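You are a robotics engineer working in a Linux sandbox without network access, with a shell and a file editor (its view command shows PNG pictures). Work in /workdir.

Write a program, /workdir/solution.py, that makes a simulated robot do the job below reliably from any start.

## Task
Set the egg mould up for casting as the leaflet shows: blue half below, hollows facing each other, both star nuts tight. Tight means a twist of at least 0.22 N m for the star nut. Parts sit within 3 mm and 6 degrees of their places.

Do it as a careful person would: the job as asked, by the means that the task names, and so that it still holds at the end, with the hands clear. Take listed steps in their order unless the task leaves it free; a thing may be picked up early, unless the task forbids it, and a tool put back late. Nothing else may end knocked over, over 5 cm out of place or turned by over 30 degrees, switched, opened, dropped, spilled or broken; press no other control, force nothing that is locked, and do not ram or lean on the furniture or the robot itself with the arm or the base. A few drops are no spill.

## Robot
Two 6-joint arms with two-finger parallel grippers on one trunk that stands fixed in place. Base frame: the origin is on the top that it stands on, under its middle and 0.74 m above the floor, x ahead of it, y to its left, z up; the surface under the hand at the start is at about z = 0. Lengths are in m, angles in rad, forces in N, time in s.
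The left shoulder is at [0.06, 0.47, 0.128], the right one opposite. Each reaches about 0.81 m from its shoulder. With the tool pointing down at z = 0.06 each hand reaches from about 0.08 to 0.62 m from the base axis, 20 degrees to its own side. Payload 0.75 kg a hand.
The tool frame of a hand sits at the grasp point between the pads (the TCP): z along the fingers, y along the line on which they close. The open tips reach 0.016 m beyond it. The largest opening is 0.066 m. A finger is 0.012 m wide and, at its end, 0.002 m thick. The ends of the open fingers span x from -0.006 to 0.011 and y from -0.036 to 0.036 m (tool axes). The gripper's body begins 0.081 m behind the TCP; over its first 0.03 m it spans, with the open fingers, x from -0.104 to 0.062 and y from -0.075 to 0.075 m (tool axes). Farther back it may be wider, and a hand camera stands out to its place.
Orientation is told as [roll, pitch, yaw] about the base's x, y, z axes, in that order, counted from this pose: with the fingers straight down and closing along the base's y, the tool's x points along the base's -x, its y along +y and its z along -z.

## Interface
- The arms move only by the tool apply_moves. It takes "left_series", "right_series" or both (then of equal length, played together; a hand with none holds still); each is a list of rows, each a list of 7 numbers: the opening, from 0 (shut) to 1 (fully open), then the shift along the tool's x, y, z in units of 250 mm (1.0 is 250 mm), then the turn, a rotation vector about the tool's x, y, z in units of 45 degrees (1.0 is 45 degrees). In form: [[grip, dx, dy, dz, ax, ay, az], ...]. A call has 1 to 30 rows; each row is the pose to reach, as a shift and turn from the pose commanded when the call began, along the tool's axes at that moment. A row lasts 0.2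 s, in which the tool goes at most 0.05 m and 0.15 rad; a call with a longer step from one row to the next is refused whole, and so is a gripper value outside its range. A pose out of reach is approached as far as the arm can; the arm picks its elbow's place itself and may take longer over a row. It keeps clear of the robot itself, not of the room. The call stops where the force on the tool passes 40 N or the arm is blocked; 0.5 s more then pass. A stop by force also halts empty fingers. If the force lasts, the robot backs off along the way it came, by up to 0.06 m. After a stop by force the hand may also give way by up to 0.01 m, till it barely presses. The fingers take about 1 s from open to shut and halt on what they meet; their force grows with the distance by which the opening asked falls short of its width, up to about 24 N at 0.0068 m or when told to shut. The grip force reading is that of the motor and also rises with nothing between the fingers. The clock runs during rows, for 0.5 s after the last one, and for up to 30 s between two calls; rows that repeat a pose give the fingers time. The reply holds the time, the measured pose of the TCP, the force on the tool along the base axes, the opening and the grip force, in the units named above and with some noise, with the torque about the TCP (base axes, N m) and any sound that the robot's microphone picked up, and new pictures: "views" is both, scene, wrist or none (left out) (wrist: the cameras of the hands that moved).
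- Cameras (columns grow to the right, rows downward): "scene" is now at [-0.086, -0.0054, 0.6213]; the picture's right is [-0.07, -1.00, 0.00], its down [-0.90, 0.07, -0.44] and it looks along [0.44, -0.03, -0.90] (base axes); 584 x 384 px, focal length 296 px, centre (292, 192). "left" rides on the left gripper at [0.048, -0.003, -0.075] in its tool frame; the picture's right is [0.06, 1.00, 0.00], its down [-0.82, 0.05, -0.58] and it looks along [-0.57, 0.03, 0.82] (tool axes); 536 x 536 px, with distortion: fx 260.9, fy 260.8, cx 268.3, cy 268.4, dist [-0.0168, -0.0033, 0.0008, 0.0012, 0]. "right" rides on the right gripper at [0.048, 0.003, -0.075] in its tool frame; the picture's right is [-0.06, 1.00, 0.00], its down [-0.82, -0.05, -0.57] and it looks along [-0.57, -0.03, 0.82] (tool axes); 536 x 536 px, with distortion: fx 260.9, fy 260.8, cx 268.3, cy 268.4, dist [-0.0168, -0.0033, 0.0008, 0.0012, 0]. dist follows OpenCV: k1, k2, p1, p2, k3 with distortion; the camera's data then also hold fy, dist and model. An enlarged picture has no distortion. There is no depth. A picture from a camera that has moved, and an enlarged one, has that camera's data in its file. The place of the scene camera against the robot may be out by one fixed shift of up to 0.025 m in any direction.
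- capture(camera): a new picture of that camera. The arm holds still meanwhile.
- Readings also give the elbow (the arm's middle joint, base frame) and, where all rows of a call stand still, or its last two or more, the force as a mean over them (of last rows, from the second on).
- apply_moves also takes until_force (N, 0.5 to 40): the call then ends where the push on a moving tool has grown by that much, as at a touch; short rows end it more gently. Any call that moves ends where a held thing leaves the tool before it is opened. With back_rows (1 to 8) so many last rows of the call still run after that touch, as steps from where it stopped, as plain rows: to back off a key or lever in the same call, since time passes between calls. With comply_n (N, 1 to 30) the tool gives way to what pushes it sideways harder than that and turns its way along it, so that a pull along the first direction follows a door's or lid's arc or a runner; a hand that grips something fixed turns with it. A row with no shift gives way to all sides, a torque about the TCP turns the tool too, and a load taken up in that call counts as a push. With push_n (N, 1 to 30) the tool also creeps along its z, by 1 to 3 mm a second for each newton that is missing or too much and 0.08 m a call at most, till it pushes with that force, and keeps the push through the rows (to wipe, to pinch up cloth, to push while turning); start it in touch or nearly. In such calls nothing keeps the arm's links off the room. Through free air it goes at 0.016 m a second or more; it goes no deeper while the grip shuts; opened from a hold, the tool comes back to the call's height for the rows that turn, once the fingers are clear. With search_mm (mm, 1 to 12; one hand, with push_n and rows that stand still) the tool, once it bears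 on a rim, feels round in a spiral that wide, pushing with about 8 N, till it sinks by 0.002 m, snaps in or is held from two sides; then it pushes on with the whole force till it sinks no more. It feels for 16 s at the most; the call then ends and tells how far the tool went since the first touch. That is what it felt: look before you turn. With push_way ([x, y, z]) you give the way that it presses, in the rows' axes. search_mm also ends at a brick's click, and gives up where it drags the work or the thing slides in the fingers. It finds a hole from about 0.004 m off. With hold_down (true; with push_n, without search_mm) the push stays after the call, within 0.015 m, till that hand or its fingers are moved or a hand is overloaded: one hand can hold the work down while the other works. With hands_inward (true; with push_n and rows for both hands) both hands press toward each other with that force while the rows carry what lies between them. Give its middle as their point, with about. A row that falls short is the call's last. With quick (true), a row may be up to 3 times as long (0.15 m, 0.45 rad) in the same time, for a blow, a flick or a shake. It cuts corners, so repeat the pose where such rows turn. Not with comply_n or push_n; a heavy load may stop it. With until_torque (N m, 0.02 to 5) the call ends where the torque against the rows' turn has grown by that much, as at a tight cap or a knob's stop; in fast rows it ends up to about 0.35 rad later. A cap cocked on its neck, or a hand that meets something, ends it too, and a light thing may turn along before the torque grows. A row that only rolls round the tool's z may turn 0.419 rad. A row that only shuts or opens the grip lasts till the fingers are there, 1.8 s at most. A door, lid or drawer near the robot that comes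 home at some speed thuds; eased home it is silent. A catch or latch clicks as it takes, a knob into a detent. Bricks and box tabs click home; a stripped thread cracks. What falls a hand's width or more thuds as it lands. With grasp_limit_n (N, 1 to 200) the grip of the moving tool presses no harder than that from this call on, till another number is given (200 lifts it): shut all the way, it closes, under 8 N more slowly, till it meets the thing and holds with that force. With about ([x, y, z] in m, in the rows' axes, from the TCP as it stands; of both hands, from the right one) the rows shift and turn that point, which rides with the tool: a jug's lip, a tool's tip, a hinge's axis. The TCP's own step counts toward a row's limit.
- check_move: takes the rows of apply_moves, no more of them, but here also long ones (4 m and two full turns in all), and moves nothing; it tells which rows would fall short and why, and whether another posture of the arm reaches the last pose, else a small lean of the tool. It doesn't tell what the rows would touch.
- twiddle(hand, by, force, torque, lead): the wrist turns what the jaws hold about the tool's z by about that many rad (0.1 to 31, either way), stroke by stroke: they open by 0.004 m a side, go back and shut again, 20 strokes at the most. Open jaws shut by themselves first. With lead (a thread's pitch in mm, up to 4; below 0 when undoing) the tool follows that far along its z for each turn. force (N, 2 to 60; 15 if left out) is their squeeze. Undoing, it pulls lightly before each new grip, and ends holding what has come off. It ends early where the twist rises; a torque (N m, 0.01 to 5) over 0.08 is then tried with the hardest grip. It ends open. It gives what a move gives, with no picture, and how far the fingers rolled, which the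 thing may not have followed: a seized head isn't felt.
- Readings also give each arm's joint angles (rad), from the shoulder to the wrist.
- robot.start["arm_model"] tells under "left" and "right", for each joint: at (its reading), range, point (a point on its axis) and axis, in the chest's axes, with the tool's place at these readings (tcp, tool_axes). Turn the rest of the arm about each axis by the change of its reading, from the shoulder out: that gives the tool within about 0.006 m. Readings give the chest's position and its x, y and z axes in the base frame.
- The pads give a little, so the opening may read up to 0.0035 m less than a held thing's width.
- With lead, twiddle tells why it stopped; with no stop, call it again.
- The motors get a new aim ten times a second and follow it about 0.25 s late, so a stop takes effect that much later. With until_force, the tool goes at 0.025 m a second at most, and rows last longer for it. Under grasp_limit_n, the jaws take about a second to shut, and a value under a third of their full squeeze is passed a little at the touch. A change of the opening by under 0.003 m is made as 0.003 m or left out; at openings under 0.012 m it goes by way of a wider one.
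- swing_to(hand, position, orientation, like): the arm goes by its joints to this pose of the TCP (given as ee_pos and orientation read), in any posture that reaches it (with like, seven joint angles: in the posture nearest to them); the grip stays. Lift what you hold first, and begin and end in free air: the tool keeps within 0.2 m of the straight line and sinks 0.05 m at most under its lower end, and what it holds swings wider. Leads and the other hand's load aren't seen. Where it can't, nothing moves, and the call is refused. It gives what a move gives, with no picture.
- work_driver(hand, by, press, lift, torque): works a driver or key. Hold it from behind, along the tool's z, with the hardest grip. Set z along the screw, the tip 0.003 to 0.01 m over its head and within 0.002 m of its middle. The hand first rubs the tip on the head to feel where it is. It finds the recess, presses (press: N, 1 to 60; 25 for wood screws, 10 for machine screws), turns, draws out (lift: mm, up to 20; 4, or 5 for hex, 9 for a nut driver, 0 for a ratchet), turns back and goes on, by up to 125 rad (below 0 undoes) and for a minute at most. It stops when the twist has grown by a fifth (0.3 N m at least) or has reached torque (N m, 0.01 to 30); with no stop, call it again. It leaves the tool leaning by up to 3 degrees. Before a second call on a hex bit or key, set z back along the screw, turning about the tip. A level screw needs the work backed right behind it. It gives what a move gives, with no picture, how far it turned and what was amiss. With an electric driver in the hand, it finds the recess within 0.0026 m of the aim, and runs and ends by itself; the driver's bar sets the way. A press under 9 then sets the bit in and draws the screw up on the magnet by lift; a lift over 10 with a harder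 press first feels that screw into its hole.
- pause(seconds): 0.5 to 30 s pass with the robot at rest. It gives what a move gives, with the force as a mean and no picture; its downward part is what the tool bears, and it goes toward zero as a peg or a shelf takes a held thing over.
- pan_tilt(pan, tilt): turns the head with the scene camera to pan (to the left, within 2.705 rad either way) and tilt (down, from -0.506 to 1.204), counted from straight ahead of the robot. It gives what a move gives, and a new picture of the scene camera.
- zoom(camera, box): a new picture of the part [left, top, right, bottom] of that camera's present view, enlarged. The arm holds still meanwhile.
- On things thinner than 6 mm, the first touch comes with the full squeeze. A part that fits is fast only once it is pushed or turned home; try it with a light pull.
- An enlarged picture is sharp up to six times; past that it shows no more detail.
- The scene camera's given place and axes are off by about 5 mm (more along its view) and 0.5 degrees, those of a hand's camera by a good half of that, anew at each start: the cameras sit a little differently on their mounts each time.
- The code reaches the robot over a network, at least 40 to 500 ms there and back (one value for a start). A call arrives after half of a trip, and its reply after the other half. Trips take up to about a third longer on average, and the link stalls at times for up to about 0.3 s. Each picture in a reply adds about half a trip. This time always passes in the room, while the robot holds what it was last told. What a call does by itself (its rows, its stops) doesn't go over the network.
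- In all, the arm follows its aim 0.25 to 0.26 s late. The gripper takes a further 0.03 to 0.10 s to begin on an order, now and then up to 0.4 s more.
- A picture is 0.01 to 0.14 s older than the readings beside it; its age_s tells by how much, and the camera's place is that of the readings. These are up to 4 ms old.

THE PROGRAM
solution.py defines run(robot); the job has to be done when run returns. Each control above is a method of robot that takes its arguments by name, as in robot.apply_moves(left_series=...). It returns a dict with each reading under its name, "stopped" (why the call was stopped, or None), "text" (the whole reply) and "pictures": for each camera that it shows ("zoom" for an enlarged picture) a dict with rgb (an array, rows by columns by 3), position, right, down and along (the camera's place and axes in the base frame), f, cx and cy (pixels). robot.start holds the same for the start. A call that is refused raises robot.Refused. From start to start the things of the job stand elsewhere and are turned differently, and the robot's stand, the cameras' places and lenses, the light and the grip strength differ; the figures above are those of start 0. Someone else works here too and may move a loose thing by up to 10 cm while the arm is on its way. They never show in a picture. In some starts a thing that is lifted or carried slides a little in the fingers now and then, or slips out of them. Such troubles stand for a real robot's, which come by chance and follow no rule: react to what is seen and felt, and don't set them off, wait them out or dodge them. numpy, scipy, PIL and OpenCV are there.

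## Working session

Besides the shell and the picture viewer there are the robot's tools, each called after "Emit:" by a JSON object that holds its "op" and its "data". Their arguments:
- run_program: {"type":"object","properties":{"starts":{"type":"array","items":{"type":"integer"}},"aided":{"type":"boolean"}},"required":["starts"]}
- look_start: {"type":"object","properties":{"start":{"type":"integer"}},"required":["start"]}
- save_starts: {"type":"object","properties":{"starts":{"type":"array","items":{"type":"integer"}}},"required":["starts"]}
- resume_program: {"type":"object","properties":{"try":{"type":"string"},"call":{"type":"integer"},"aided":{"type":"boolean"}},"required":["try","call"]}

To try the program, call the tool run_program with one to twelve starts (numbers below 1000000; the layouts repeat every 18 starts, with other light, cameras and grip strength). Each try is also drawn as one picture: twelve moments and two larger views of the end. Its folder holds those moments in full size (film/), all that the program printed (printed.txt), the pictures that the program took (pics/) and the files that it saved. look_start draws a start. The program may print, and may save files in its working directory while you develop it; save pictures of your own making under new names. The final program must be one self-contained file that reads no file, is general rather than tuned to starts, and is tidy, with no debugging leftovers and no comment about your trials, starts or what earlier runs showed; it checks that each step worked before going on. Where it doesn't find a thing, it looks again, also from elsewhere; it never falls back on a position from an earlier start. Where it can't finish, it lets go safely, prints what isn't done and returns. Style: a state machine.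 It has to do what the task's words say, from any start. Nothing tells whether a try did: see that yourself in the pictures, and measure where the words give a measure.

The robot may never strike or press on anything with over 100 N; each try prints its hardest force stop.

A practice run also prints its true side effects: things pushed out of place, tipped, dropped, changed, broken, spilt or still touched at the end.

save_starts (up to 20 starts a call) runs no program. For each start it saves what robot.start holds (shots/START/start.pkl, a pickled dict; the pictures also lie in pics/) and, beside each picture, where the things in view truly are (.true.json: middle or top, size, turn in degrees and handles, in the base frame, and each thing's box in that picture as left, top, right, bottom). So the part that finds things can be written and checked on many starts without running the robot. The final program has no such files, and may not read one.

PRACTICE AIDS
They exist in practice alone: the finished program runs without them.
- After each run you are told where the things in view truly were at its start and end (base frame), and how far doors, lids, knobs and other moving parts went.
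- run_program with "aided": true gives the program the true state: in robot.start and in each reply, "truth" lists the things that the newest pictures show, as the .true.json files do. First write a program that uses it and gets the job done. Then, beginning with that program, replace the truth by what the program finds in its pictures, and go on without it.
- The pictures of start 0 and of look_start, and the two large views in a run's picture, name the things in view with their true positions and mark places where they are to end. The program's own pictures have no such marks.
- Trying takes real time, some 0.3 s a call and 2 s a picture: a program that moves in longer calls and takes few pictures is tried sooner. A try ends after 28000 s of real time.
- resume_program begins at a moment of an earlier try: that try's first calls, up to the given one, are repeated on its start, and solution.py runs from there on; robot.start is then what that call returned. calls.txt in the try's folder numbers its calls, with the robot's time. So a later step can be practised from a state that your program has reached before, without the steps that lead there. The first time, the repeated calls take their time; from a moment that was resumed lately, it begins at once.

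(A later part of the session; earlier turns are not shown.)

```bash
cd /workdir && cat src/f_belief.py src/g_arm.py
```

```text
# ---------------------------------------------------------------- what is known, and how well

def lever(start, end):
    """Turns a nudge about one point into the same motion about another."""
    J = np.eye(6)
    J[:3, 3:] = np.cross(np.eye(3), end - start).T
    return J


def axes(R):
    return np.kron(np.eye(2), R)


def doubt(across, up, tilt, spin):
    """A pose's covariance from deviations in mm and degrees."""
    return spread(across * MM, across * MM, up * MM, tilt * DEG, tilt * DEG, spin * DEG)


class Belief:
    """One Kalman filter over the poses of all things and the errors of the arms and the head."""

    def __init__(self):
        self.items, self.cov = [], np.zeros((0, 0))

    def add(self, item):
        item.rows = slice(len(self.cov), len(self.cov) + 6)
        self.items.append(item)
        self.cov = np.pad(self.cov, (0, 6))
        return item

    def matrix(self, links):
        H = np.zeros((6, len(self.cov)))
        for item, J in links:
            H[:, item.rows] += J
        return H

    def derive(self, item, T, cov, links=()):
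        """Gives the item a new pose whose error follows the linked items', with cov on top."""
        H = self.matrix(links)
        cross = H @ self.cov
        self.cov[item.rows], self.cov[:, item.rows] = cross, cross.T
        self.cov[item.rows, item.rows] = cross @ H.T + cov
        item.pose = T

    def loosen(self, item, cov):
        self.cov[item.rows, item.rows] += cov

    def variance(self, links):
        H = self.matrix(links)
        return H @ self.cov @ H.T

    def absorb(self, links, noise, fit):
        H = self.matrix(links)
        cross = self.cov @ H.T
        gain = cross @ np.linalg.inv(np.eye(6) + fit.information @ (H @ cross + noise))
        step = gain @ (fit.information + fit.stiffness) @ gap(fit.pose, fit.guess)
        self.cov -= gain @ fit.information @ cross.T
        self.cov = (self.cov + self.cov.T) / 2
        for item in self.items:
            item.pose = nudge(item.pose, step[item.rows])


class Error:
    """How far a true pose is from the one reported."""

    def __init__(self, belief, cov):
        belief.derive(belief.add(self), ORIGIN, cov)

    def value(self):
        return gap(self.pose, ORIGIN)


class Thing:
    """Its pose is in the base frame, or in the tool's axes while an arm holds it; None while it is not found."""

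    def __init__(self, belief, kind):
        self.kind, self.arm, self.seat, self.found = kind, None, None, False
        belief.derive(belief.add(self), ORIGIN, np.zeros((6, 6)))

    def place(self):
        return self.arm.tool() @ self.pose if self.arm else self.pose

    def middle(self):
        return carry(self.place(), self.kind.middle)

    def about_middle(self, cov, T=None):
        """A covariance meant for the thing's middle, as one for its origin; a round thing gets no spin."""
        T = self.pose if T is None else T
        J = lever(carry(T, self.kind.middle), T[:3, 3])
        if not self.kind.folds:
            J[3:, 3:] -= np.outer(T[:3, 2], T[:3, 2])
        return J @ cov @ J.T


class Eye:
    """A picture, the place it was taken from, and the errors that this place depends on."""

    def __init__(self, view, place, errors, pivot, arm=None, blockers=()):
        self.view, self.place, self.errors, self.pivot = view, place, errors, pivot
        self.arm, self.blockers = arm, list(blockers)

    def sight(self, thing):
        """The thing's pose in the camera's axes, and how it moves with the belief's items."""
        if thing.arm is self.arm is not None:
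            back = inv(self.arm.mount)
            return back @ thing.pose, [(thing, axes(back[:3, :3]))]
        back, T = inv(self.place()), thing.place()
        turn = axes(back[:3, :3])
        return back @ T, [(thing, turn)] + [(e, -turn @ lever(self.pivot, T[:3, 3])) for e in self.errors]

    def in_front(self, thing, T, others):
        """The solids that may hide a thing whose pose in the camera's axes is T."""
        centre, found = carry(T, thing.kind.middle), list(self.blockers)
        for other in others:
            if other is not thing and other.found:
                B = self.sight(other)[0]
                c = carry(B, other.kind.middle)
                nearest = centre * np.clip(c @ centre / (centre @ centre), 0, 1)
                if norm(c - nearest) < other.kind.radius + thing.kind.radius:
                    found += [(solid, B, (1.5 if other.arm else -0.3) * MM) for solid, _ in other.kind.body]
        return found

# ---------------------------------------------------------------- an arm

BLADE = np.array([(8.9, 0, 16.4), (-1.1, -0.2, 15.5), (8.9, 1, 16.4), (-1.1, 1, 15.5), (19, 27, -38), (-21, 27, -38),
                  (19, 5.5, -38), (-23.4, 6.1, -45), (-23, 7.5, -61), (-23, 27, -61), (19, 6, -61), (19, 27, -61)]) * MM
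KNUCKLE = np.array([(x, y, z) for y in (5, 27) for x, z in
                    ((19, -40), (27, -46), (29, -52), (27, -59), (15, -80), (-20, -80), (-20, -60))]) * MM
FINGER_LINES = np.array([(8.88, 0.19, 16.33), (-1.1, -0.17, 15.46), (-23.45, 6.17, -45), (16.37, 20.02, -24)]) * MM
FINGER_HULLS = [(Hull(corners * (1, side, 1)), side) for corners in (BLADE, KNUCKLE) for side in (1, -1)]


class Trouble(Exception):
    """A step did not work."""


class Arm:
    """Moves one arm against the friction of its joints and keeps track of where its hand truly is."""

    LOCAL = doubt(2.0, 2.0, 0.7, 0.7)       # the part of the reading's error that changes with the posture

    def __init__(self, robot, hand, belief):
        self.robot, self.hand, self.belief = robot, hand, belief
        self.chain = Chain(robot.start["arm_model"][hand], robot.start["chest position"])
        self.fixed, self.local = Error(belief, doubt(4, 4, 3, 3)), Error(belief, self.LOCAL)
        self.take(robot.start)
        self.lose_aim()
        self.seen_at, self.width = self.q, FULL_OPENING
        self.mount = inv(self.read) @ View(robot.start["pictures"][hand]).given
        self.mount_known, self.load = False, None

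    def take(self, reply):
        R = Rotation.from_euler("xyz", reply[self.hand + "_orientation"]).as_matrix() @ DOWN
        self.read = pose(reply[self.hand + "_ee_pos"], R)
        self.q, self.opening = self.chain.joints(self.read), reply[self.hand + "_opening"]
        return reply

    # -- true and read poses

    def likeness(self, q):
        return np.exp(-0.5 * np.sum(np.square((q - self.seen_at) / (0.6, 0.6, 0.8, 1.0, 1.0, 1.5))))

    def error(self, q):
        return self.fixed.value() + self.likeness(q) * self.local.value()

    def tool(self):
        return nudge(self.read, self.error(self.q))

    def joints(self, T):
        """The joint readings at which the tool truly has the pose T."""
        return self.chain.joints(nudge(T, -self.error(self.chain.joints(T))))

    def room(self, tools):
        error, read = self.fixed.value(), tools.copy()
        read[..., :3, :3] = rot(-error[3:]) @ tools[..., :3, :3]
        read[..., :3, 3] -= error[:3]
        return self.chain.room(self.chain.joints(read))

    # -- friction

    def friction(self, q):
        """How far the aim must lie from each joint to bear its weight, and how much farther to make it slide."""
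        _, wrist, T = self.chain.links(q)
        out = norm((0.75 * wrist + 0.25 * T[:3, 3] - self.chain.shoulder)[:2])
        return (np.array([0, 7.3 - 57 * out, -7.5, 0, -1.5, 0]) * 1e-3,
                np.array([2.3, 29.5 * out, 6.8, 2.4, 3.0, 2.4]) * 1e-3)

    def rest_aim(self, q):
        return self.chain.tool(q + self.friction(q)[0])

    def row(self, T):
        step = inv(self.aim) @ T
        return np.r_[self.width / FULL_OPENING, step[:3, 3] / 0.25, rotvec(step[:3, :3]) / (np.pi / 4)].tolist()

    def rows(self, aims):
        """Aims as rows from the present aim, with rows put in where a step is too long."""
        rows = []
        for last, T in zip([self.aim] + aims, aims):
            d = gap(T, last)
            count = int(max(norm(d[:3]) / 0.047, norm(d[3:]) / 0.143)) + 1
            rows += [self.row(nudge(last, d * (k + 1) / count)) for k in range(count)]
        return rows

    def send(self, aims):
        """Plays the aims in as many calls as they need; gives the reason if one is stopped."""
        while aims:
            count = len(aims)
            while len(rows := self.rows(aims[:count])) > 30:
                count -= 1
            reply = self.take(self.robot.apply_moves(**{self.hand + "_series": rows}))
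            if reply["stopped"]:
                self.lose_aim()
                return reply["stopped"]
            self.aim, aims = aims[count - 1], aims[count:]

    def play(self, path, press=False):
        """Goes through the joint angles. Unless it is to press, it then eases off to where friction holds it still."""
        aims, lead, last = [], np.zeros(6), self.q
        for q in path:
            sag, band = self.friction(q)
            moving = np.abs(q - last) > 4e-4
            lead, last = np.where(moving, np.sign(q - last), lead), np.where(moving, q, last)
            aims.append(self.chain.tool(q + sag + lead * band))
        aims += aims[-1:] if press else aims[-1:] * 2 + [self.rest_aim(path[-1])]
        stopped = self.send(aims)
        if stopped:
            raise Trouble(f"the {self.hand} arm was stopped: {stopped}")
        if not press:
            self.landings += 1
            self.aim = nudge(self.aim, gap(self.read, self.chain.tool(path[-1])) * max(1 / self.landings, 0.15))

    def lose_aim(self):
        """After a move that the robot steered itself, the aim is learnt anew from where the next moves land."""
        self.aim, self.landings = self.rest_aim(self.q), 0

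    def line(self, T, step=0.02, press=False):
        """Goes straight to the true pose T."""
        start = self.tool()
        d = gap(T, start)
        count = int(max(norm(d[:3]) / step, norm(d[3:]) / (4 * step))) + 1
        path = [self.joints(nudge(start, d * (k + 1) / count)) for k in range(count)]
        if self.chain.room(np.array(path)).min() < min(0, self.chain.room(self.q) - 0.01):
            raise Trouble(f"a move is out of the {self.hand} arm's reach")
        self.play(path, press)

    def can_follow(self, path):
        """Asks the robot whether the arm gets through the joint angles without meeting the robot itself."""
        picks = np.unique(np.linspace(len(path) - 1, 0, 30).astype(int))
        reply = self.robot.check_move(**{self.hand + "_series": [self.row(self.chain.tool(path[k])) for k in picks]})
        return not any("fall short" in key for key in reply)

    def miss(self, T, points):
        """How far points of the tool are from where the pose T would have them, sideways and in height."""
        d = carry(self.tool(), points) - carry(T, points)
        return norm(d[:, :2]).max(), np.abs(d[:, 2]).max()

    def settle(self, T, points, across, up=2 * MM, tries=4):
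        for _ in range(tries):
            sideways, height = self.miss(T, points)
            if sideways < across and height < up:
                break
            self.line(T)

    def fingers(self, width):
        self.width = float(np.clip(width, 0, FULL_OPENING))
        return self.send([self.aim])

    # -- the hand's camera

    def eye(self):
        view = View(self.robot.capture(camera=self.hand)["pictures"][self.hand])
        if not self.mount_known and self.load is None:
            self.calibrate(view)
        keep = self.likeness(self.q)
        self.belief.derive(self.local, nudge(ORIGIN, keep * self.local.value()),
                           (1 - keep ** 2) * self.LOCAL + doubt(0.3, 0.3, 0.08, 0.08), [(self.local, keep * np.eye(6))])
        self.seen_at, read = self.q, self.read
        blockers = [(hull, inv(self.mount) @ pose((0, side * self.opening / 2, 0)), 1.5 * MM) for hull, side in FINGER_HULLS]
        return Eye(view, lambda: nudge(read, self.fixed.value() + self.local.value()) @ self.mount,
                   [self.fixed, self.local], read[:3, 3], self, blockers)

    def calibrate(self, view):
        """Finds how the camera sits on the hand from the fingers' edges in its picture."""
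        corners = [(FINGER_LINES + (0, self.opening / 2, 0)) * (1, side, 1) for side in (1, -1)]
        body = [(Wire([c[list(ends)] for c in corners for ends in ((0, 1), (1, 2), (0, 3))]), ORIGIN)]
        guess = inv(self.mount)
        J = lever(np.zeros(3), guess[:3, 3])
        fit = Fit([view], body, guess, J @ doubt(3, 3, 0.3, 0.3) @ J.T)
        if fit.support > 0.5:
            self.mount, self.mount_known = inv(fit.pose), fit.support > 0.7
```

```bash
cd /workdir && cat src/d_kin.py src/h_bench.py
```

```text
# ---------------------------------------------------------------- arm kinematics

def turned(axis, angles):
    """Rotation matrices about y (axis 1) or z (axis 2) for an array of angles."""
    c, s = np.cos(angles), np.sin(angles)
    R = np.zeros(np.shape(angles) + (3, 3))
    i, j = (axis + 1) % 3, (axis + 2) % 3
    R[..., axis, axis], R[..., i, i], R[..., j, j], R[..., i, j], R[..., j, i] = 1, c, c, -s, s
    return R


class Chain:
    """Waist, shoulder, elbow and a three-axis wrist; both arms are counted like the right one."""

    def __init__(self, model, chest):
        point, at = np.array(model["point"]), np.array(model["at"])
        self.shoulder = point[1] + chest
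        self.upper, self.fore = norm(point[3] - point[1]), norm(point[5] - point[3])
        self.hand = norm(np.array(model["tcp"]) - point[5])
        elbow, wrist = (unit(v) for v in (point[3] - point[1], point[5] - point[3]))
        self.crook = at[3] - np.arccos(elbow @ wrist)
        self.limits = np.delete(model["range"], 2, 0).T
        self.limits[0, [0, 2, 3, 4]] = -2.1, self.crook + 0.15, -1.9, 0.15     # clear of singular postures
        self.limits[1, [0, 3]] = 2.1, 1.9

    def links(self, q):
        """Elbow and wrist points and tool poses for joint angles of any leading shape."""
        q = np.moveaxis(np.asarray(q, float), -1, 0)
        waist = turned(2, q[0])
        elbow = self.shoulder + self.upper * (waist @ turned(1, q[1] + self.crook))[..., 2]
        fore = waist @ turned(1, q[1] + q[2])
        wrist = elbow + self.fore * fore[..., 2]
        T = np.zeros(q.shape[1:] + (4, 4))
        T[..., :3, :3] = fore @ turned(2, q[3]) @ turned(1, q[4]) @ turned(2, q[5])
        T[..., :3, 3], T[..., 3, 3] = wrist + self.hand * T[..., :3, 2], 1
        return elbow, wrist, T

    def tool(self, q):
        return self.links(q)[2]

    def joints(self, T):
        w = T[..., :3, 3] - self.hand * T[..., :3, 2] - self.shoulder
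        a, b, d = self.upper, self.fore, norm(w)
        waist = np.arctan2(w[..., 1], w[..., 0])
        lean = np.arctan2(norm(w[..., :2]), w[..., 2]) - np.arccos(np.clip((a * a + d * d - b * b) / (2 * a * d), -1, 1))
        bend = np.arccos(np.clip((d * d - a * a - b * b) / (2 * a * b), -1, 1))
        R = np.swapaxes(turned(2, waist) @ turned(1, lean + bend), -1, -2) @ T[..., :3, :3]
        return np.stack([waist, lean - self.crook, bend + self.crook, np.arctan2(R[..., 1, 2], R[..., 0, 2]),
                         np.arccos(np.clip(R[..., 2, 2], -1, 1)), np.arctan2(R[..., 2, 1], -R[..., 2, 0])], -1)

    def room(self, q):
        """How far (rad) the joints are from their limits, the stretching elbow counted less; below 0 is out of reach."""
        return np.minimum((q - self.limits[0]) * (1, 1, 0.35, 1, 0.6, 1), self.limits[1] - q).min(-1)

    def between(self, a, b):
        """Joint angles from a to b, a row's length apart."""
        T = self.tool(np.linspace(a, b, 9))
        steps = np.array([gap(A, B) for A, B in zip(T[1:], T[:-1])])
        return list(np.linspace(a, b, int(8 * max(norm(steps[:, :3]).max() / 0.042, norm(steps[:, 3:]).max() / 0.13)) + 2)[1:])

# ---------------------------------------------------------------- the bench and the things on it

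MAST = Lathe([(52, 0), (52, 8), (44, 9), (44, 25), (27, 26), (27, 110)], rings=[])
SHOULDER = Lathe([(107, 0), (107, 10), (84, 11), (84, 150), (60, 200)], rings=[])
CELL = 2 * MM
GRID = np.dstack(np.meshgrid(np.arange(-0.06, 0.68, CELL), np.arange(-0.66, 0.6, CELL), indexing="ij"))


def stitch(pictures):
    """One view from enlarged pictures that were taken from one place."""
    f = pictures[0]["f"]
    low = np.min([np.array([-p["cx"], -p["cy"]]) * f / p["f"] for p in pictures], 0)
    high = np.max([(p["rgb"].shape[1::-1] - np.array([p["cx"], p["cy"]])) * f / p["f"] for p in pictures], 0)
    size = np.round(high - low).astype(int)
    canvas = np.zeros((size[1], size[0], 3), np.uint8)
    for p in pictures:
        k = f / p["f"]
        M = np.array([[k, 0, -low[0] - 0.5 - k * (p["cx"] - 0.5)], [0, k, -low[1] - 0.5 - k * (p["cy"] - 0.5)]])
        cv2.warpAffine(np.ascontiguousarray(p["rgb"][..., :3]), M, tuple(size), canvas, cv2.INTER_CUBIC, cv2.BORDER_TRANSPARENT)
    return View({**pictures[0], "rgb": canvas, "cx": -low[0], "cy": -low[1]})


class Plan:
    """The head's picture as seen from straight above, with colours counted against the table's."""

    def __init__(self, eye):
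        self.eye = eye
        light = np.log(eye.view.smooth + 6)
        middle = (np.abs(GRID - (0.3, 0)) < (0.22, 0.35)).all(-1)
        light -= np.median(self.flatten(light, 0)[middle], 0)
        r, g, b = light.transpose(2, 0, 1)
        self.tones = np.dstack([(r + g + b) / 3, r - b, g - (r + b) / 2])

    def flatten(self, image, level):
        points = np.dstack([GRID, np.full(GRID.shape[:2], level)])
        return sample(image, self.eye.view.project(carry(inv(self.eye.place()), points)))

    def likeness(self, colour, level):
        off = np.square((self.flatten(self.tones, level) - colour[0]) / colour[1]).sum(-1)
        return (1 / (1 + off ** 3)).astype(np.float32)

    def spots(self, kind, rest, count):
        """Where the kind's colour fills its outline best: (score, x, y, heading)."""
        face = carry(rest, [kind.face.low, kind.face.high])
        standing = rest[2, 2] > 0.9
        level = face[1, 2] - 0.5 * MM if standing else face[:, 2].mean()
        like = self.likeness(kind.colour, level)
        apart = int((0.5 * level + 4 * MM) / CELL)
        half = int(norm(kind.face.high - kind.face.low) / 2 / CELL) + apart + 5
        patch = np.dstack(np.meshgrid(*[np.arange(-half, half + 1) * CELL] * 2, [level], indexing="ij")).reshape(-1, 3)
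        headings = np.arange(0, np.pi, 10 * CELL / (half * CELL) / 4) if isinstance(kind.face, Slab) else [0.0]
        best, turn = np.zeros_like(like), np.zeros_like(like)
        for a in headings:
            inside = kind.face.distance(carry(inv(flat(0, 0, a) @ rest), patch)).reshape(2 * half + 1, -1) < 0
            away = cv2.distanceTransform(np.uint8(~inside), cv2.DIST_L2, 3)
            ring = (away > apart) & (away <= apart + 4)
            score = cv2.filter2D(like, -1, np.float32(inside / inside.sum() - ring / ring.sum()), borderType=cv2.BORDER_CONSTANT)
            best, turn = np.maximum(best, score), np.where(score > best, a, turn)
        for _ in range(count):
            i, j = np.unravel_index(best.argmax(), best.shape)
            if best[i, j] > 0.2:
                yield best[i, j], *GRID[i, j], turn[i, j]
            local = (GRID - GRID[i, j]) @ rot((0, 0, turn[i, j]))[:2, :2]
            best[(np.abs(local) < kind.face.high[:2] + 8 * MM).all(-1)] = 0


class Bench:
    """Finds the things, keeps their poses up to date, and tells how near a hand comes to them."""

    STOCK = (BLUE, PINK, BASE, LEAFLET, BLOCK, PLATE, JACKET, JACKET, GUIDE, GUIDE,
             SPOUT, SPOUT, SPACER, SPACER, NUT, NUT, CORE, CORE)

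    def __init__(self, robot):
        self.robot, self.belief = robot, Belief()
        self.arms = [Arm(robot, hand, self.belief) for hand in HANDS]
        self.head = Error(self.belief, doubt(13, 20, 0.7, 0.7))
        self.things = [Thing(self.belief, kind) for kind in self.STOCK]
        self.base, self.block, self.leaflet = (self.all(kind)[0] for kind in (BASE, BLOCK, LEAFLET))
        self.bare = np.zeros(GRID.shape[:2], bool)

    def all(self, kind):
        return [thing for thing in self.things if thing.kind is kind]

    # -- single things in a picture

    def fit(self, eye, thing, slack=None):
        """Fits the thing in the picture, allowing for what is not known and for the slack in its pose."""
        guess, links = eye.sight(thing)
        prior = 1.5 * self.belief.variance(links) + thing.about_middle(doubt(0.5, 0.5, 0.2, 0.2), guess)
        if slack is not None:
            prior += links[0][1] @ thing.about_middle(slack) @ links[0][1].T
        return Fit([eye.view], thing.kind.body, guess, prior, eye.in_front(thing, guess, self.things))

    def accept(self, eye, thing, fit, slack=None):
        if slack is not None:
            self.belief.loosen(thing, thing.about_middle(slack))
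        noise = thing.about_middle(doubt(0.08, 0.15, 0.05, 0.03), fit.guess)
        self.belief.absorb(eye.sight(thing)[1], noise, fit)

    def observe(self, eye, thing, slack=None, least=0.45):
        """Updates the thing's pose from the picture; false if it does not show there."""
        fit = self.fit(eye, thing, slack)
        seen = bool(fit.support > least and fit.count >= 20 and fit.surprise < 5)
        if seen:
            self.accept(eye, thing, fit, slack)
        return seen

    def look(self, arm, focus=None, slack=None):
        """Updates all that is near the arm's camera, large things first, and gives those that showed."""
        eye = arm.eye()
        near = [t for t in self.things if t.found and t.kind is not LEAFLET
                and (t is focus or norm(t.middle() - arm.tool()[:3, 3]) < 0.1 + t.kind.radius)]
        return [t for t in sorted(near, key=lambda t: -t.kind.radius)
                if self.observe(eye, t, slack if t is focus else None if t.seat or t.arm else doubt(0.3, 0, 0, 0.1))]

    # -- into the hand and out of it

    def take_up(self, arm, thing, T, grip):
        """The shut fingers have centred the thing, which lay at T, and set it square between them."""
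        hold = inv(T) @ arm.tool()
        pinch = carry(grip.tool, grip.pinch)
        R = inv(hold)[:3, :3]
        across = R @ grip.tool[:3, 1]
        R = rot(np.cross(across, (0, 1, 0))) @ R
        held = pose(carry(inv(hold), pinch) * (1, 0, 1) - R @ pinch, R)
        J = lever(carry(held, pinch), held[:3, 3])
        self.belief.derive(thing, held, J @ spread(1.2 * MM, 0.3 * MM, 1.2 * MM, 1.5 * DEG, 2 * DEG, 1 * DEG) @ J.T)
        thing.arm, arm.load = arm, thing

    def lay_down(self, arm, thing, T, seat):
        if seat:
            host, = self.all(seat.host)
            cov, links = doubt(0.4, 0.4, 0.3, 0.3), [(host, lever(host.pose[:3, 3], T[:3, 3]))]
            seat.thing = thing
        else:
            cov, links = doubt(3, 0.2, 0.3, 4), []
        self.belief.derive(thing, T, thing.about_middle(cov, T), links)
        thing.arm, arm.load, thing.seat = None, None, seat

    # -- the whole table from the head

    def head_eye(self, pan=0.0, tilt=0.95):
        whole = View(self.robot.pan_tilt(pan=pan, tilt=tilt)["pictures"]["scene"])
        self.belief.loosen(self.head, doubt(0.3, 0.3, 0.1, 0.1))
        corners = whole.project(carry(inv(whole.given), np.pad(GRID[::20, ::20].reshape(-1, 2), ((0, 0), (0, 1)))))
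        low, high = corners.min(0).clip(0), np.minimum(corners.max(0), whole.size)
        size = whole.size * 3 // 8
        starts = [np.linspace(a, b - n, int(np.ceil((b - a) / n))).astype(int) for a, b, n in zip(low, high, size)]
        view = stitch([self.robot.zoom(camera="scene", box=[int(v) for v in (x, y, *size + (x, y))])["pictures"]["zoom"]
                       for x in starts[0] for y in starts[1]])
        return self.as_eye(view)

    def as_eye(self, view):
        return Eye(view, lambda: nudge(view.given, self.head.value()), [self.head], view.given[:3, 3])

    def suppose(self, eye, thing, T, cov):
        """Puts the thing where the picture suggests; an error in the camera's place slides it along the table."""
        ray = T[:3, 3] - eye.place()[:3, 3]
        slide = np.diag([1.0, 1, 1, 0, 0, 1])
        slide[:3, 2] -= ray / ray[2]
        J = slide @ lever(eye.pivot, T[:3, 3])
        self.belief.derive(thing, T, thing.about_middle(cov, T), [(error, J) for error in eye.errors])

    def guesses(self, plan, kind):
        """Poses that a thing of this kind may have, each with its covariance and its score for colour."""
        if kind is GUIDE:
            for y in (-27, 27) if self.block.found else ():
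                yield self.block.pose @ pose(np.array([-68, y, 4]) * MM), doubt(0.7, 0.5, 1.2, 0), 1.0
            return
        for rest in kind.rests:
            standing, propped = rest[2, 2] > 0.99, 0.1 < rest[2, 2] < 0.99
            turns = {0: [0], 1: [0, 180], 2: [0], 6: [0, 15, 30, 45]}[kind.folds] if standing else range(0, 360, 20)
            cov = doubt(3, 2 if propped else 0.2, 7 if propped else 0.15 if standing else 1, 8 if len(turns) > 2 else 1.5)
            for score, x, y, heading in plan.spots(kind, rest, 3 + self.STOCK.count(kind)):
                if any(hidden(solid, carry(inv(T), [(x, y, 0.01)]), carry(inv(T), plan.eye.place()[:3, 3]), 0)[0]
                       for solid, T in self.fixtures()):
                    continue
                for T in (flat(x, y, heading + turn * DEG) @ rest for turn in turns):
                    room = self.clearances(carry(T, kind.points), ignore=self.all(kind)).min()
                    if room > -8 * MM and (room < 6 * MM or not propped) and (kind is not LEAFLET or T[0, 1] > 0.7):
                        yield T, cov, min(1.0, 2 * score)

    def locate(self, eye, thing, guesses):
        """Takes the guess that fits the picture best and that no other thing of the kind has taken."""
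        face = (thing.kind.face.low + thing.kind.face.high) / 2
        taken = [carry(other.place(), face) for other in self.all(thing.kind) if other.found]
        best = (0.0, None, None)
        for T, cov, colour in guesses:
            if colour > best[0] and all(norm(carry(T, face) - c) > 12 * MM for c in taken):
                self.suppose(eye, thing, T, cov)
                fit = self.fit(eye, thing)
                score = colour * fit.support * fit.count / (fit.count + 10) * (1 - 0.02 * fit.surprise ** 2)
                best = max(best, (score, T, cov), key=lambda b: b[0])
        if best[0] > 0.35:
            self.suppose(eye, thing, *best[1:])
            thing.found = self.observe(eye, thing)
        return best[0]

    def survey(self, eye):
        """Confirms each loose thing where it was, and seeks those that are not there."""
        plan = Plan(eye)
        loose = [thing for thing in self.things if not thing.arm and not thing.seat]
        for thing in loose:
            thing.found = thing.found and self.observe(eye, thing, doubt(1.5, 0.1, 0.1, 1), 0.55)
        for kind in dict.fromkeys(thing.kind for thing in loose if not thing.found):
            guesses = list(self.guesses(plan, kind))
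            for thing in loose:
                if thing.kind is kind and not thing.found:
                    self.locate(eye, thing, guesses)
        table = plan.likeness(((-0.03, 0, 0), (0.3, 0.15, 0.08)), 0) > 0.5
        self.bare = cv2.medianBlur(np.uint8(table), 7) > 0

    # -- obstacles

    def fixtures(self):
        found = [(MAST, ORIGIN)] + [(SHOULDER, flat(*arm.chain.shoulder[:2])) for arm in self.arms]
        return found + [(LEAFLET_STAND, self.leaflet.pose)] * self.leaflet.found

    def clearances(self, points, girth=0.0, ignore=()):
        """The distances, up to 3 cm, from balls round the points to each thing and fixture."""
        girth, found = np.broadcast_to(girth, len(points)), [0.03]
        things = [(t.kind, t.pose) for t in self.things if t.found and not t.arm and t not in ignore]
        for solid, T in self.fixtures() + things:
            p = carry(inv(T), points)
            near = (np.maximum(solid.low - p, p - solid.high).max(1) - girth) < 0.03
            if near.any():
                found.append((solid.distance(p[near]) - girth[near]).min())
        return np.array(found)
```

```bash
cd /workdir && cat src/i_plan.py src/j_job.py
```

```text
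# ---------------------------------------------------------------- choosing grips and ways

def lattice(low, high):
    sides = [np.linspace(a, b, int(np.ceil((b - a) / 15)) + 1) for a, b in zip(low, high)]
    return np.stack(np.meshgrid(*sides), -1).reshape(-1, 3) * MM


PALM = np.vstack([lattice((-15, -72, -102), (15, 72, -84)), lattice((43, -15, -92), (59, 15, -78)),
                  lattice((-101, -22, -152), (-58, 22, -111)), lattice((-30, -32, -197), (30, 32, -108))])
FINGER = np.array([(x, y, z) for z in range(16, -81, -8)
                   for x in np.linspace(np.interp(z, (-45, 16), (-23, -1)), np.interp(z, (-52, -24, 16), (29, 17, 9)), 4)
                   for y in (np.interp(z, (-38, 16), (5, 0)), np.interp(z, (-38, 16), (27, 2)))]) * MM
RISE = 45 * MM          # a hand comes down on a thing, and lifts it, by this much


def hand_shape(width):
    """Balls that fill the hand at an opening: their middles in the tool's axes, and their radii."""
    finger = FINGER + (0, width / 2, 0)
    girth = np.interp(FINGER[:, 2], (-0.04, 0.008), (4 * MM, 0))
    return np.vstack([finger, finger * (1, -1, 1), PALM]), np.r_[girth, girth, np.full(len(PALM), 9 * MM)]


def levelled(kind, T):
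    """A round thing's pose, spun about its axis so that its y lies level."""
    if kind.folds or abs(T[2, 2]) > 0.99:
        return T
    return T @ flat(0, 0, np.arctan2(-T[2, 1], -T[2, 0]))


class Stance:
    """An arm's tool at a thing: the thing's turn about its own axis, the opening to come with, and the cost."""

    def __init__(self, arm=None, grip=None, turn=None, tool=None, width=0.0, cost=np.inf):
        self.arm, self.grip, self.turn, self.tool, self.width, self.cost = arm, grip, turn, tool, width, cost


class Site:
    """A pose at which a thing is taken up or put down. Knows the best stance there for each arm and grip."""

    def __init__(self, planner, thing, T, rise=RISE):
        self.planner, self.thing, self.pose, self.rise, self.known = planner, thing, T, rise, {}

    def stance(self, arm, grip):
        if (arm, grip) not in self.known:
            self.known[arm, grip] = self.best(arm, grip, grip.tool)
        return self.known[arm, grip]

    def best(self, arm, grip, hold):
        """hold: the tool's pose in the thing's axes."""
        turns = self.thing.kind.turns
        tools = self.pose @ turns @ hold
        room = np.minimum(arm.room(tools), arm.room(pose(UP * self.rise) @ tools))
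        lean = np.arccos(np.clip(-tools[:, 2, 2], -1, 1))
        costs = (lean / 0.75) ** 2 + 1.5 * np.clip(1 - room / 0.35, 0, 1) ** 2 + 10 * tools[:, 2, 1] ** 2
        costs[(room < 0.06) | (lean > 62 * DEG) | (np.abs(tools[:, 2, 1]) > 0.2)] = np.inf
        for other, T in self.planner.shunned:
            costs += 3 * (other is arm) * (norm(tools[:, :3] @ (0, 0.1, -0.1, 1) - T[:3] @ (0, 0.1, -0.1, 1)) < 0.025)
        best = Stance()
        for k in np.argsort(costs):
            for spare, extra in ((14 * MM, 0.0), (7 * MM, 0.5)):
                if costs[k] + extra < best.cost:
                    width = min(grip.width + spare, FULL_OPENING)
                    cost = costs[k] + extra + self.crowding(tools[k], width)
                    best = min(best, Stance(arm, grip, turns[k], tools[k], width, cost), key=lambda s: s.cost)
        return best

    def crowding(self, tool, width):
        points, girth = hand_shape(width)
        points = carry(tool, points)
        if (points[:, 2] - girth).min() < -0.5 * MM:
            return np.inf
        swept = np.vstack([points + UP * h for h in (0, 0.4 * self.rise, self.rise)])
        room = self.planner.bench.clearances(swept, np.tile(girth, 3), [self.thing])
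        return np.inf if room.min() < 0 else np.square(np.clip(1 - room / (8 * MM), 0, 1)).sum()


class Planner:
    """Finds how a thing gets to its seat: in one go, or by way of a spot on the table where it is taken anew."""

    def __init__(self, bench):
        self.bench, self.shunned = bench, []

    def leg(self, start, end, final):
        """The cheapest way from one site to another: its cost and the stance to take the thing with."""
        best = (np.inf, None)
        for arm in self.bench.arms:
            for grip in start.thing.kind.grips:
                if (grip.final or not final) and grip.cost + start.stance(arm, grip).cost < best[0]:
                    cost = grip.cost + start.stance(arm, grip).cost + end.stance(arm, grip).cost
                    best = min(best, (cost, start.stance(arm, grip)), key=lambda b: b[0])
        return best

    def spots(self, thing, count=24):
        """Free spots on the table for the thing, the roomiest and the nearest to both arms first."""
        kind, found = thing.kind, []
        rest = kind.rests[0]
        headings = [0] if len(kind.turns) > 2 and rest[2, 2] > 0.99 else range(0, 360 // max(1, kind.folds), 30)
        free = np.ones(GRID.shape[:2], np.uint8)
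        for other in self.bench.things:
            if other.found and not other.arm and other is not thing:
                corners = (carry(other.pose, other.kind.points)[:, 1::-1] - GRID[0, 0, ::-1]) / CELL
                cv2.fillConvexPoly(free, cv2.convexHull(corners.astype(np.int32)), 0)
        room = cv2.distanceTransform(free & self.bench.bare, cv2.DIST_L2, 3) * CELL
        for x in np.arange(0.08, 0.46, 0.02):
            for y in np.arange(-0.36, 0.37, 0.02):
                for heading in headings:
                    T = flat(x, y, heading * DEG) @ rest
                    cells = np.round((carry(T, kind.points[::3])[:, :2] - GRID[0, 0]) / CELL).astype(int)
                    least = room[tuple(cells.clip(0, np.array(room.shape) - 1).T)].min()
                    if least > 15 * MM:
                        found.append((np.hypot(x - 0.17, y) - 6 * min(least, 0.04), T))
        chosen = []
        for _, T in sorted(found, key=lambda f: f[0]):
            if len(chosen) < count and all(norm(gap(T, other) * (1, 1, 1, 0, 0, 0.1)) > 0.05 for other in chosen):
                chosen.append(T)
        return [Site(self, thing, T) for T in chosen]

    def route(self, start, seat):
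        """The cost, the stance to take the thing with and the site to bring it to."""
        best = (*self.leg(start, seat, True), seat)
        if best[0] > 3.5:
            for spot in self.spots(start.thing):
                cost, stance = self.leg(start, spot, False)
                if cost + 3 < best[0]:
                    best = min(best, (cost + 3 + self.leg(spot, seat, True)[0], stance, spot), key=lambda b: b[0])
        return best

    def way(self, arm, goal):
        """Joint angles from where the arm is to the goal, lifted no more than keeps the hand and its load clear."""
        points, girth = hand_shape(max(arm.width, arm.opening))
        if arm.load:
            load = carry(arm.load.pose, arm.load.kind.points[::2])
            points, girth = np.vstack([points, load]), np.r_[girth, np.zeros(len(load))]

        def room(q):
            p = carry(nudge(arm.chain.tool(q), arm.fixed.value()), points)
            return min(self.bench.clearances(p, girth).min(), (p[:, 2] - girth).min())

        ends = [(arm.chain.tool(q)[:3, 3], room(q)) for q in (arm.q, goal)]
        best = (-np.inf, None)
        for lift in (0, 0.08, 0.16, 0.25, 0.35, 0.5):
            up = np.array([0, -lift, 0, 0, 0, 0])
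            knots = [arm.q, arm.q + up, goal + up, goal] if lift else [arm.q, goal]
            path = [q for a, b in zip(knots[:-1], knots[1:]) for q in arm.chain.between(a, b)]
            spare = min(room(q) - min(20 * MM, *(r - 2 * MM + 0.2 * norm(arm.chain.tool(q)[:3, 3] - p) for p, r in ends))
                        for q in path)
            best = max(best, (spare, path), key=lambda b: b[0])
            if spare >= 0:
                break
        if best[0] < -12 * MM:
            raise Trouble(f"the {arm.hand} arm has no free way")
        return best[1]


# ---------------------------------------------------------------- the job

class Seat:
    """Where a part belongs, in mm along the base and above its underside.

    entry: the height of the part's underside at which it begins to engage; play: how far off it may be there;
    host: the part whose place decides where exactly that is.
    """

    def __init__(self, kind, x, z, entry, play, host=BASE):
        self.kind, self.host, self.thing = kind, host, None
        self.offset, self.depth, self.play = np.array([x, 0, z]) * MM, (entry - z) * MM, play * MM


def leaflet_steps():
    """The seats in the leaflet's order; those of one step may be filled either way round."""
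    def pair(kind, x, *more):
        return [Seat(kind, side * x, *more) for side in (-1, 1)]

    return [pair(GUIDE, 74, 10, 18, 1.5), [Seat(BLUE, 0, 18, 62, 1.3)], [Seat(PINK, 0, 40, 62, 1.3)],
            [Seat(JACKET, 0, 18, 62, 0.5, PINK)], [Seat(JACKET, 0, 39, 62, 0.5, PINK)], [Seat(PLATE, 0, 62, 97, 1.3)],
            pair(SPACER, 118, 72, 97, 1.5), pair(NUT, 118, 93, 97, 1.0), pair(CORE, 53, 42, 72, 1.3, PLATE),
            pair(SPOUT, 24, 56, 72, 1.0, PLATE)]


class Job:
    """The state machine. Each state does one thing, checks it, and returns the next state."""

    def __init__(self, robot):
        self.robot, self.bench = robot, Bench(robot)
        self.planner, self.steps = Planner(self.bench), leaflet_steps()
        self.arm = self.thing = self.stance = self.seat = self.site = None
        self.troubles = 0

    def run(self):
        state = self.survey
        while state:
            try:
                state = state()
            except (Trouble, self.robot.Refused) as trouble:
                print(f"{state.__name__}: {trouble}")
                self.troubles += 1
                state = None

    # -- moves that several states share

    def travel(self, arm, T, then=None):
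        """Takes the tool through free air to T, once the robot has agreed to that and to the pose to follow."""
        path = self.planner.way(arm, arm.joints(T))
        if then is not None and not arm.can_follow(path + [arm.joints(then)]):
            self.planner.shunned.append((arm, then))
            return False
        arm.play(path)
        return True

    def park(self, arm):
        home = pose((0.26, 0.48 * np.sign(arm.chain.shoulder[1]), 0.3), DOWN)
        if norm(arm.read[:3, 3] - home[:3, 3]) > 0.03:
            self.travel(arm, home)

    def seat_pose(self, seat):
        host, = self.bench.all(seat.host)
        along = host.pose if host.pose[:3, 0] @ self.bench.base.pose[:3, 0] > 0 else host.pose @ flat(0, 0, np.pi)
        return along @ pose(seat.offset - (host.seat.offset if host.seat else 0))

    def goal(self):
        """Where the held thing is to be put."""
        return (self.seat_pose(self.seat) if self.seat else self.site.pose) @ self.stance.turn

    def tool_for(self, T, rise=0.0):
        """The tool's pose that has the held thing at T, or that much above it."""
        return shifted(T @ inv(self.thing.pose), UP * rise)

    def feet(self):
        """The points of the held thing's underside, in the tool's axes, that have to be in place."""
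        kind = self.thing.kind
        return carry(self.thing.pose, [(x * (kind.folds == 2), 0, 0) for x in (kind.low[0], kind.high[0])])

    # -- states

    def survey(self):
        for arm in self.bench.arms:
            self.park(arm)
        self.bench.survey(self.bench.head_eye())
        return self.choose

    def choose(self):
        seats = next((free for step in self.steps if (free := [s for s in step if not s.thing])), None)
        if seats is None:
            return self.finish
        kind = seats[0].kind
        things = [t for t in self.bench.all(kind) if t.found and not t.seat]
        if not things or not self.bench.base.found:
            raise Trouble(f"no {kind.name} is in sight")
        routes = {}
        for thing in things:
            thing.pose = levelled(kind, thing.pose)
            start = Site(self.planner, thing, thing.pose)
            for seat in seats:
                site = Site(self.planner, thing, self.seat_pose(seat), seat.depth + 20 * MM)
                routes[thing, seat] = (*self.planner.route(start, site), site)

        def total(pair):
            rest = [r[0] for (t, s), r in routes.items() if t is not pair[0] and s is not pair[1]]
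            return routes[pair][0] + 0.99 * min(min(rest, default=0), 20)

        self.thing, seat = min(routes, key=total)
        cost, self.stance, self.site, site = routes[self.thing, seat]
        if not np.isfinite(cost):
            raise Trouble(f"no hand gets the {kind.name} to its place")
        self.arm, self.seat = self.stance.arm, seat if self.site is site else None
        return self.approach

    def grip_pose(self, rise=0.0):
        return shifted(self.thing.pose @ self.stance.turn @ self.stance.grip.tool, UP * rise)

    def approach(self):
        for other in self.bench.arms:
            if other is not self.arm:
                self.park(other)
        self.arm.width = self.stance.width
        if not self.travel(self.arm, self.grip_pose(RISE), self.grip_pose()):
            return self.choose
        if self.thing not in self.bench.look(self.arm, self.thing, doubt(2, 0.2, 0.2, 2)):
            self.thing.found = False
            self.troubles += 1
            return self.survey if self.troubles < 3 else None
        return self.grasp

    def grasp(self):
        arm, thing, grip = self.arm, self.thing, self.stance.grip
        tips = [(0.004, side * arm.width / 2, TIP) for side in (-1, 1)]
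        arm.line(self.grip_pose(24 * MM))
        self.bench.look(arm)
        arm.settle(self.grip_pose(22 * MM), tips, 1.5 * MM, 4 * MM)
        arm.line(self.grip_pose(), 0.01)
        self.bench.look(arm)
        arm.settle(self.grip_pose(), tips, 1.0 * MM, 1.2 * MM, 2)
        before = thing.pose @ self.stance.turn
        arm.fingers(0)
        if not -4.5 * MM < arm.opening - grip.width < 5 * MM:
            raise Trouble(f"the fingers did not close on the {thing.kind.name}")
        self.bench.take_up(arm, thing, before, grip)
        arm.line(shifted(arm.tool(), UP * RISE), 0.015)
        self.bench.look(arm)
        return self.carry_over

    def carry_over(self):
        arm, thing = self.arm, self.thing
        self.stance = self.site.best(arm, self.stance.grip, inv(thing.pose))
        if self.stance.arm is None:
            raise Trouble(f"the {thing.kind.name} cannot be put down as it is held")
        if not self.travel(arm, self.tool_for(self.goal(), self.site.rise), self.tool_for(self.goal())):
            return self.carry_over
        return self.align if self.seat else self.put_down

    def put_down(self):
        arm = self.arm
        self.bench.look(arm, self.thing, doubt(1, 1, 2, 2))
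        arm.line(self.tool_for(self.goal(), 8 * MM))
        arm.line(self.tool_for(self.goal(), -3 * MM), 0.004)
        return self.release

    def align(self):
        arm, seat = self.arm, self.seat
        for rise, slack in ((10 * MM, doubt(1, 1, 1, 1)), (5 * MM, None), (4 * MM, None), (4 * MM, None), (4 * MM, None)):
            if not any(t.seat or t is self.bench.base for t in self.bench.look(arm, self.thing, slack)):
                raise Trouble("the base is not in sight")
            T = self.tool_for(self.goal(), seat.depth + rise)
            sideways, height = arm.miss(T, self.feet())
            if rise < 5 * MM and sideways < 0.5 * seat.play and height < 2.5 * MM:
                break
            arm.line(T)
            arm.settle(T, self.feet(), 0.5 * seat.play, 2 * MM, 3)
        return self.insert

    def height(self):
        """How far the held thing's underside is above its seat, at its highest."""
        return (carry(inv(self.goal()) @ self.arm.tool(), self.feet())[:, 2]).max()

    def insert(self):
        arm, seat = self.arm, self.seat
        self.tries = getattr(self, "tries", 0) + 1
        aim = max(seat.depth - 9 * MM, -3 * MM)
        arm.line(self.tool_for(self.goal(), aim), 0.003, press=True)
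        if self.height() > seat.depth - 3 * MM and self.tries < 5 and seat.kind is not NUT:
            arm.line(self.tool_for(self.goal(), seat.depth + 6 * MM))
            return self.align
        arm.line(self.tool_for(self.goal(), -7 * MM if seat.kind is GUIDE else -4 * MM), 0.006, press=True)
        self.tries = 0
        if self.height() > 3 * MM and seat.kind is not NUT:
            raise Trouble("not home")
        return self.run_down if seat.kind is NUT else self.release

    def run_down(self):
        arm = self.arm
        for k in range(3):
            reply = arm.take(self.robot.twiddle(hand=arm.hand, by=12.56, lead=1.25, torque=0.3))
            print(reply["text"][:600])
        return None

    def release(self):
        arm, thing = self.arm, self.thing
        goal = self.goal()
        arm.play([arm.q])
        arm.fingers(self.stance.width)
        self.bench.lay_down(arm, thing, goal, self.seat)
        arm.line(shifted(arm.tool(), UP * 30 * MM))
        self.bench.look(arm)
        return self.choose

    def finish(self):
        for arm in self.bench.arms:
            self.park(arm)


def run(robot):
    Job(robot).run()
```

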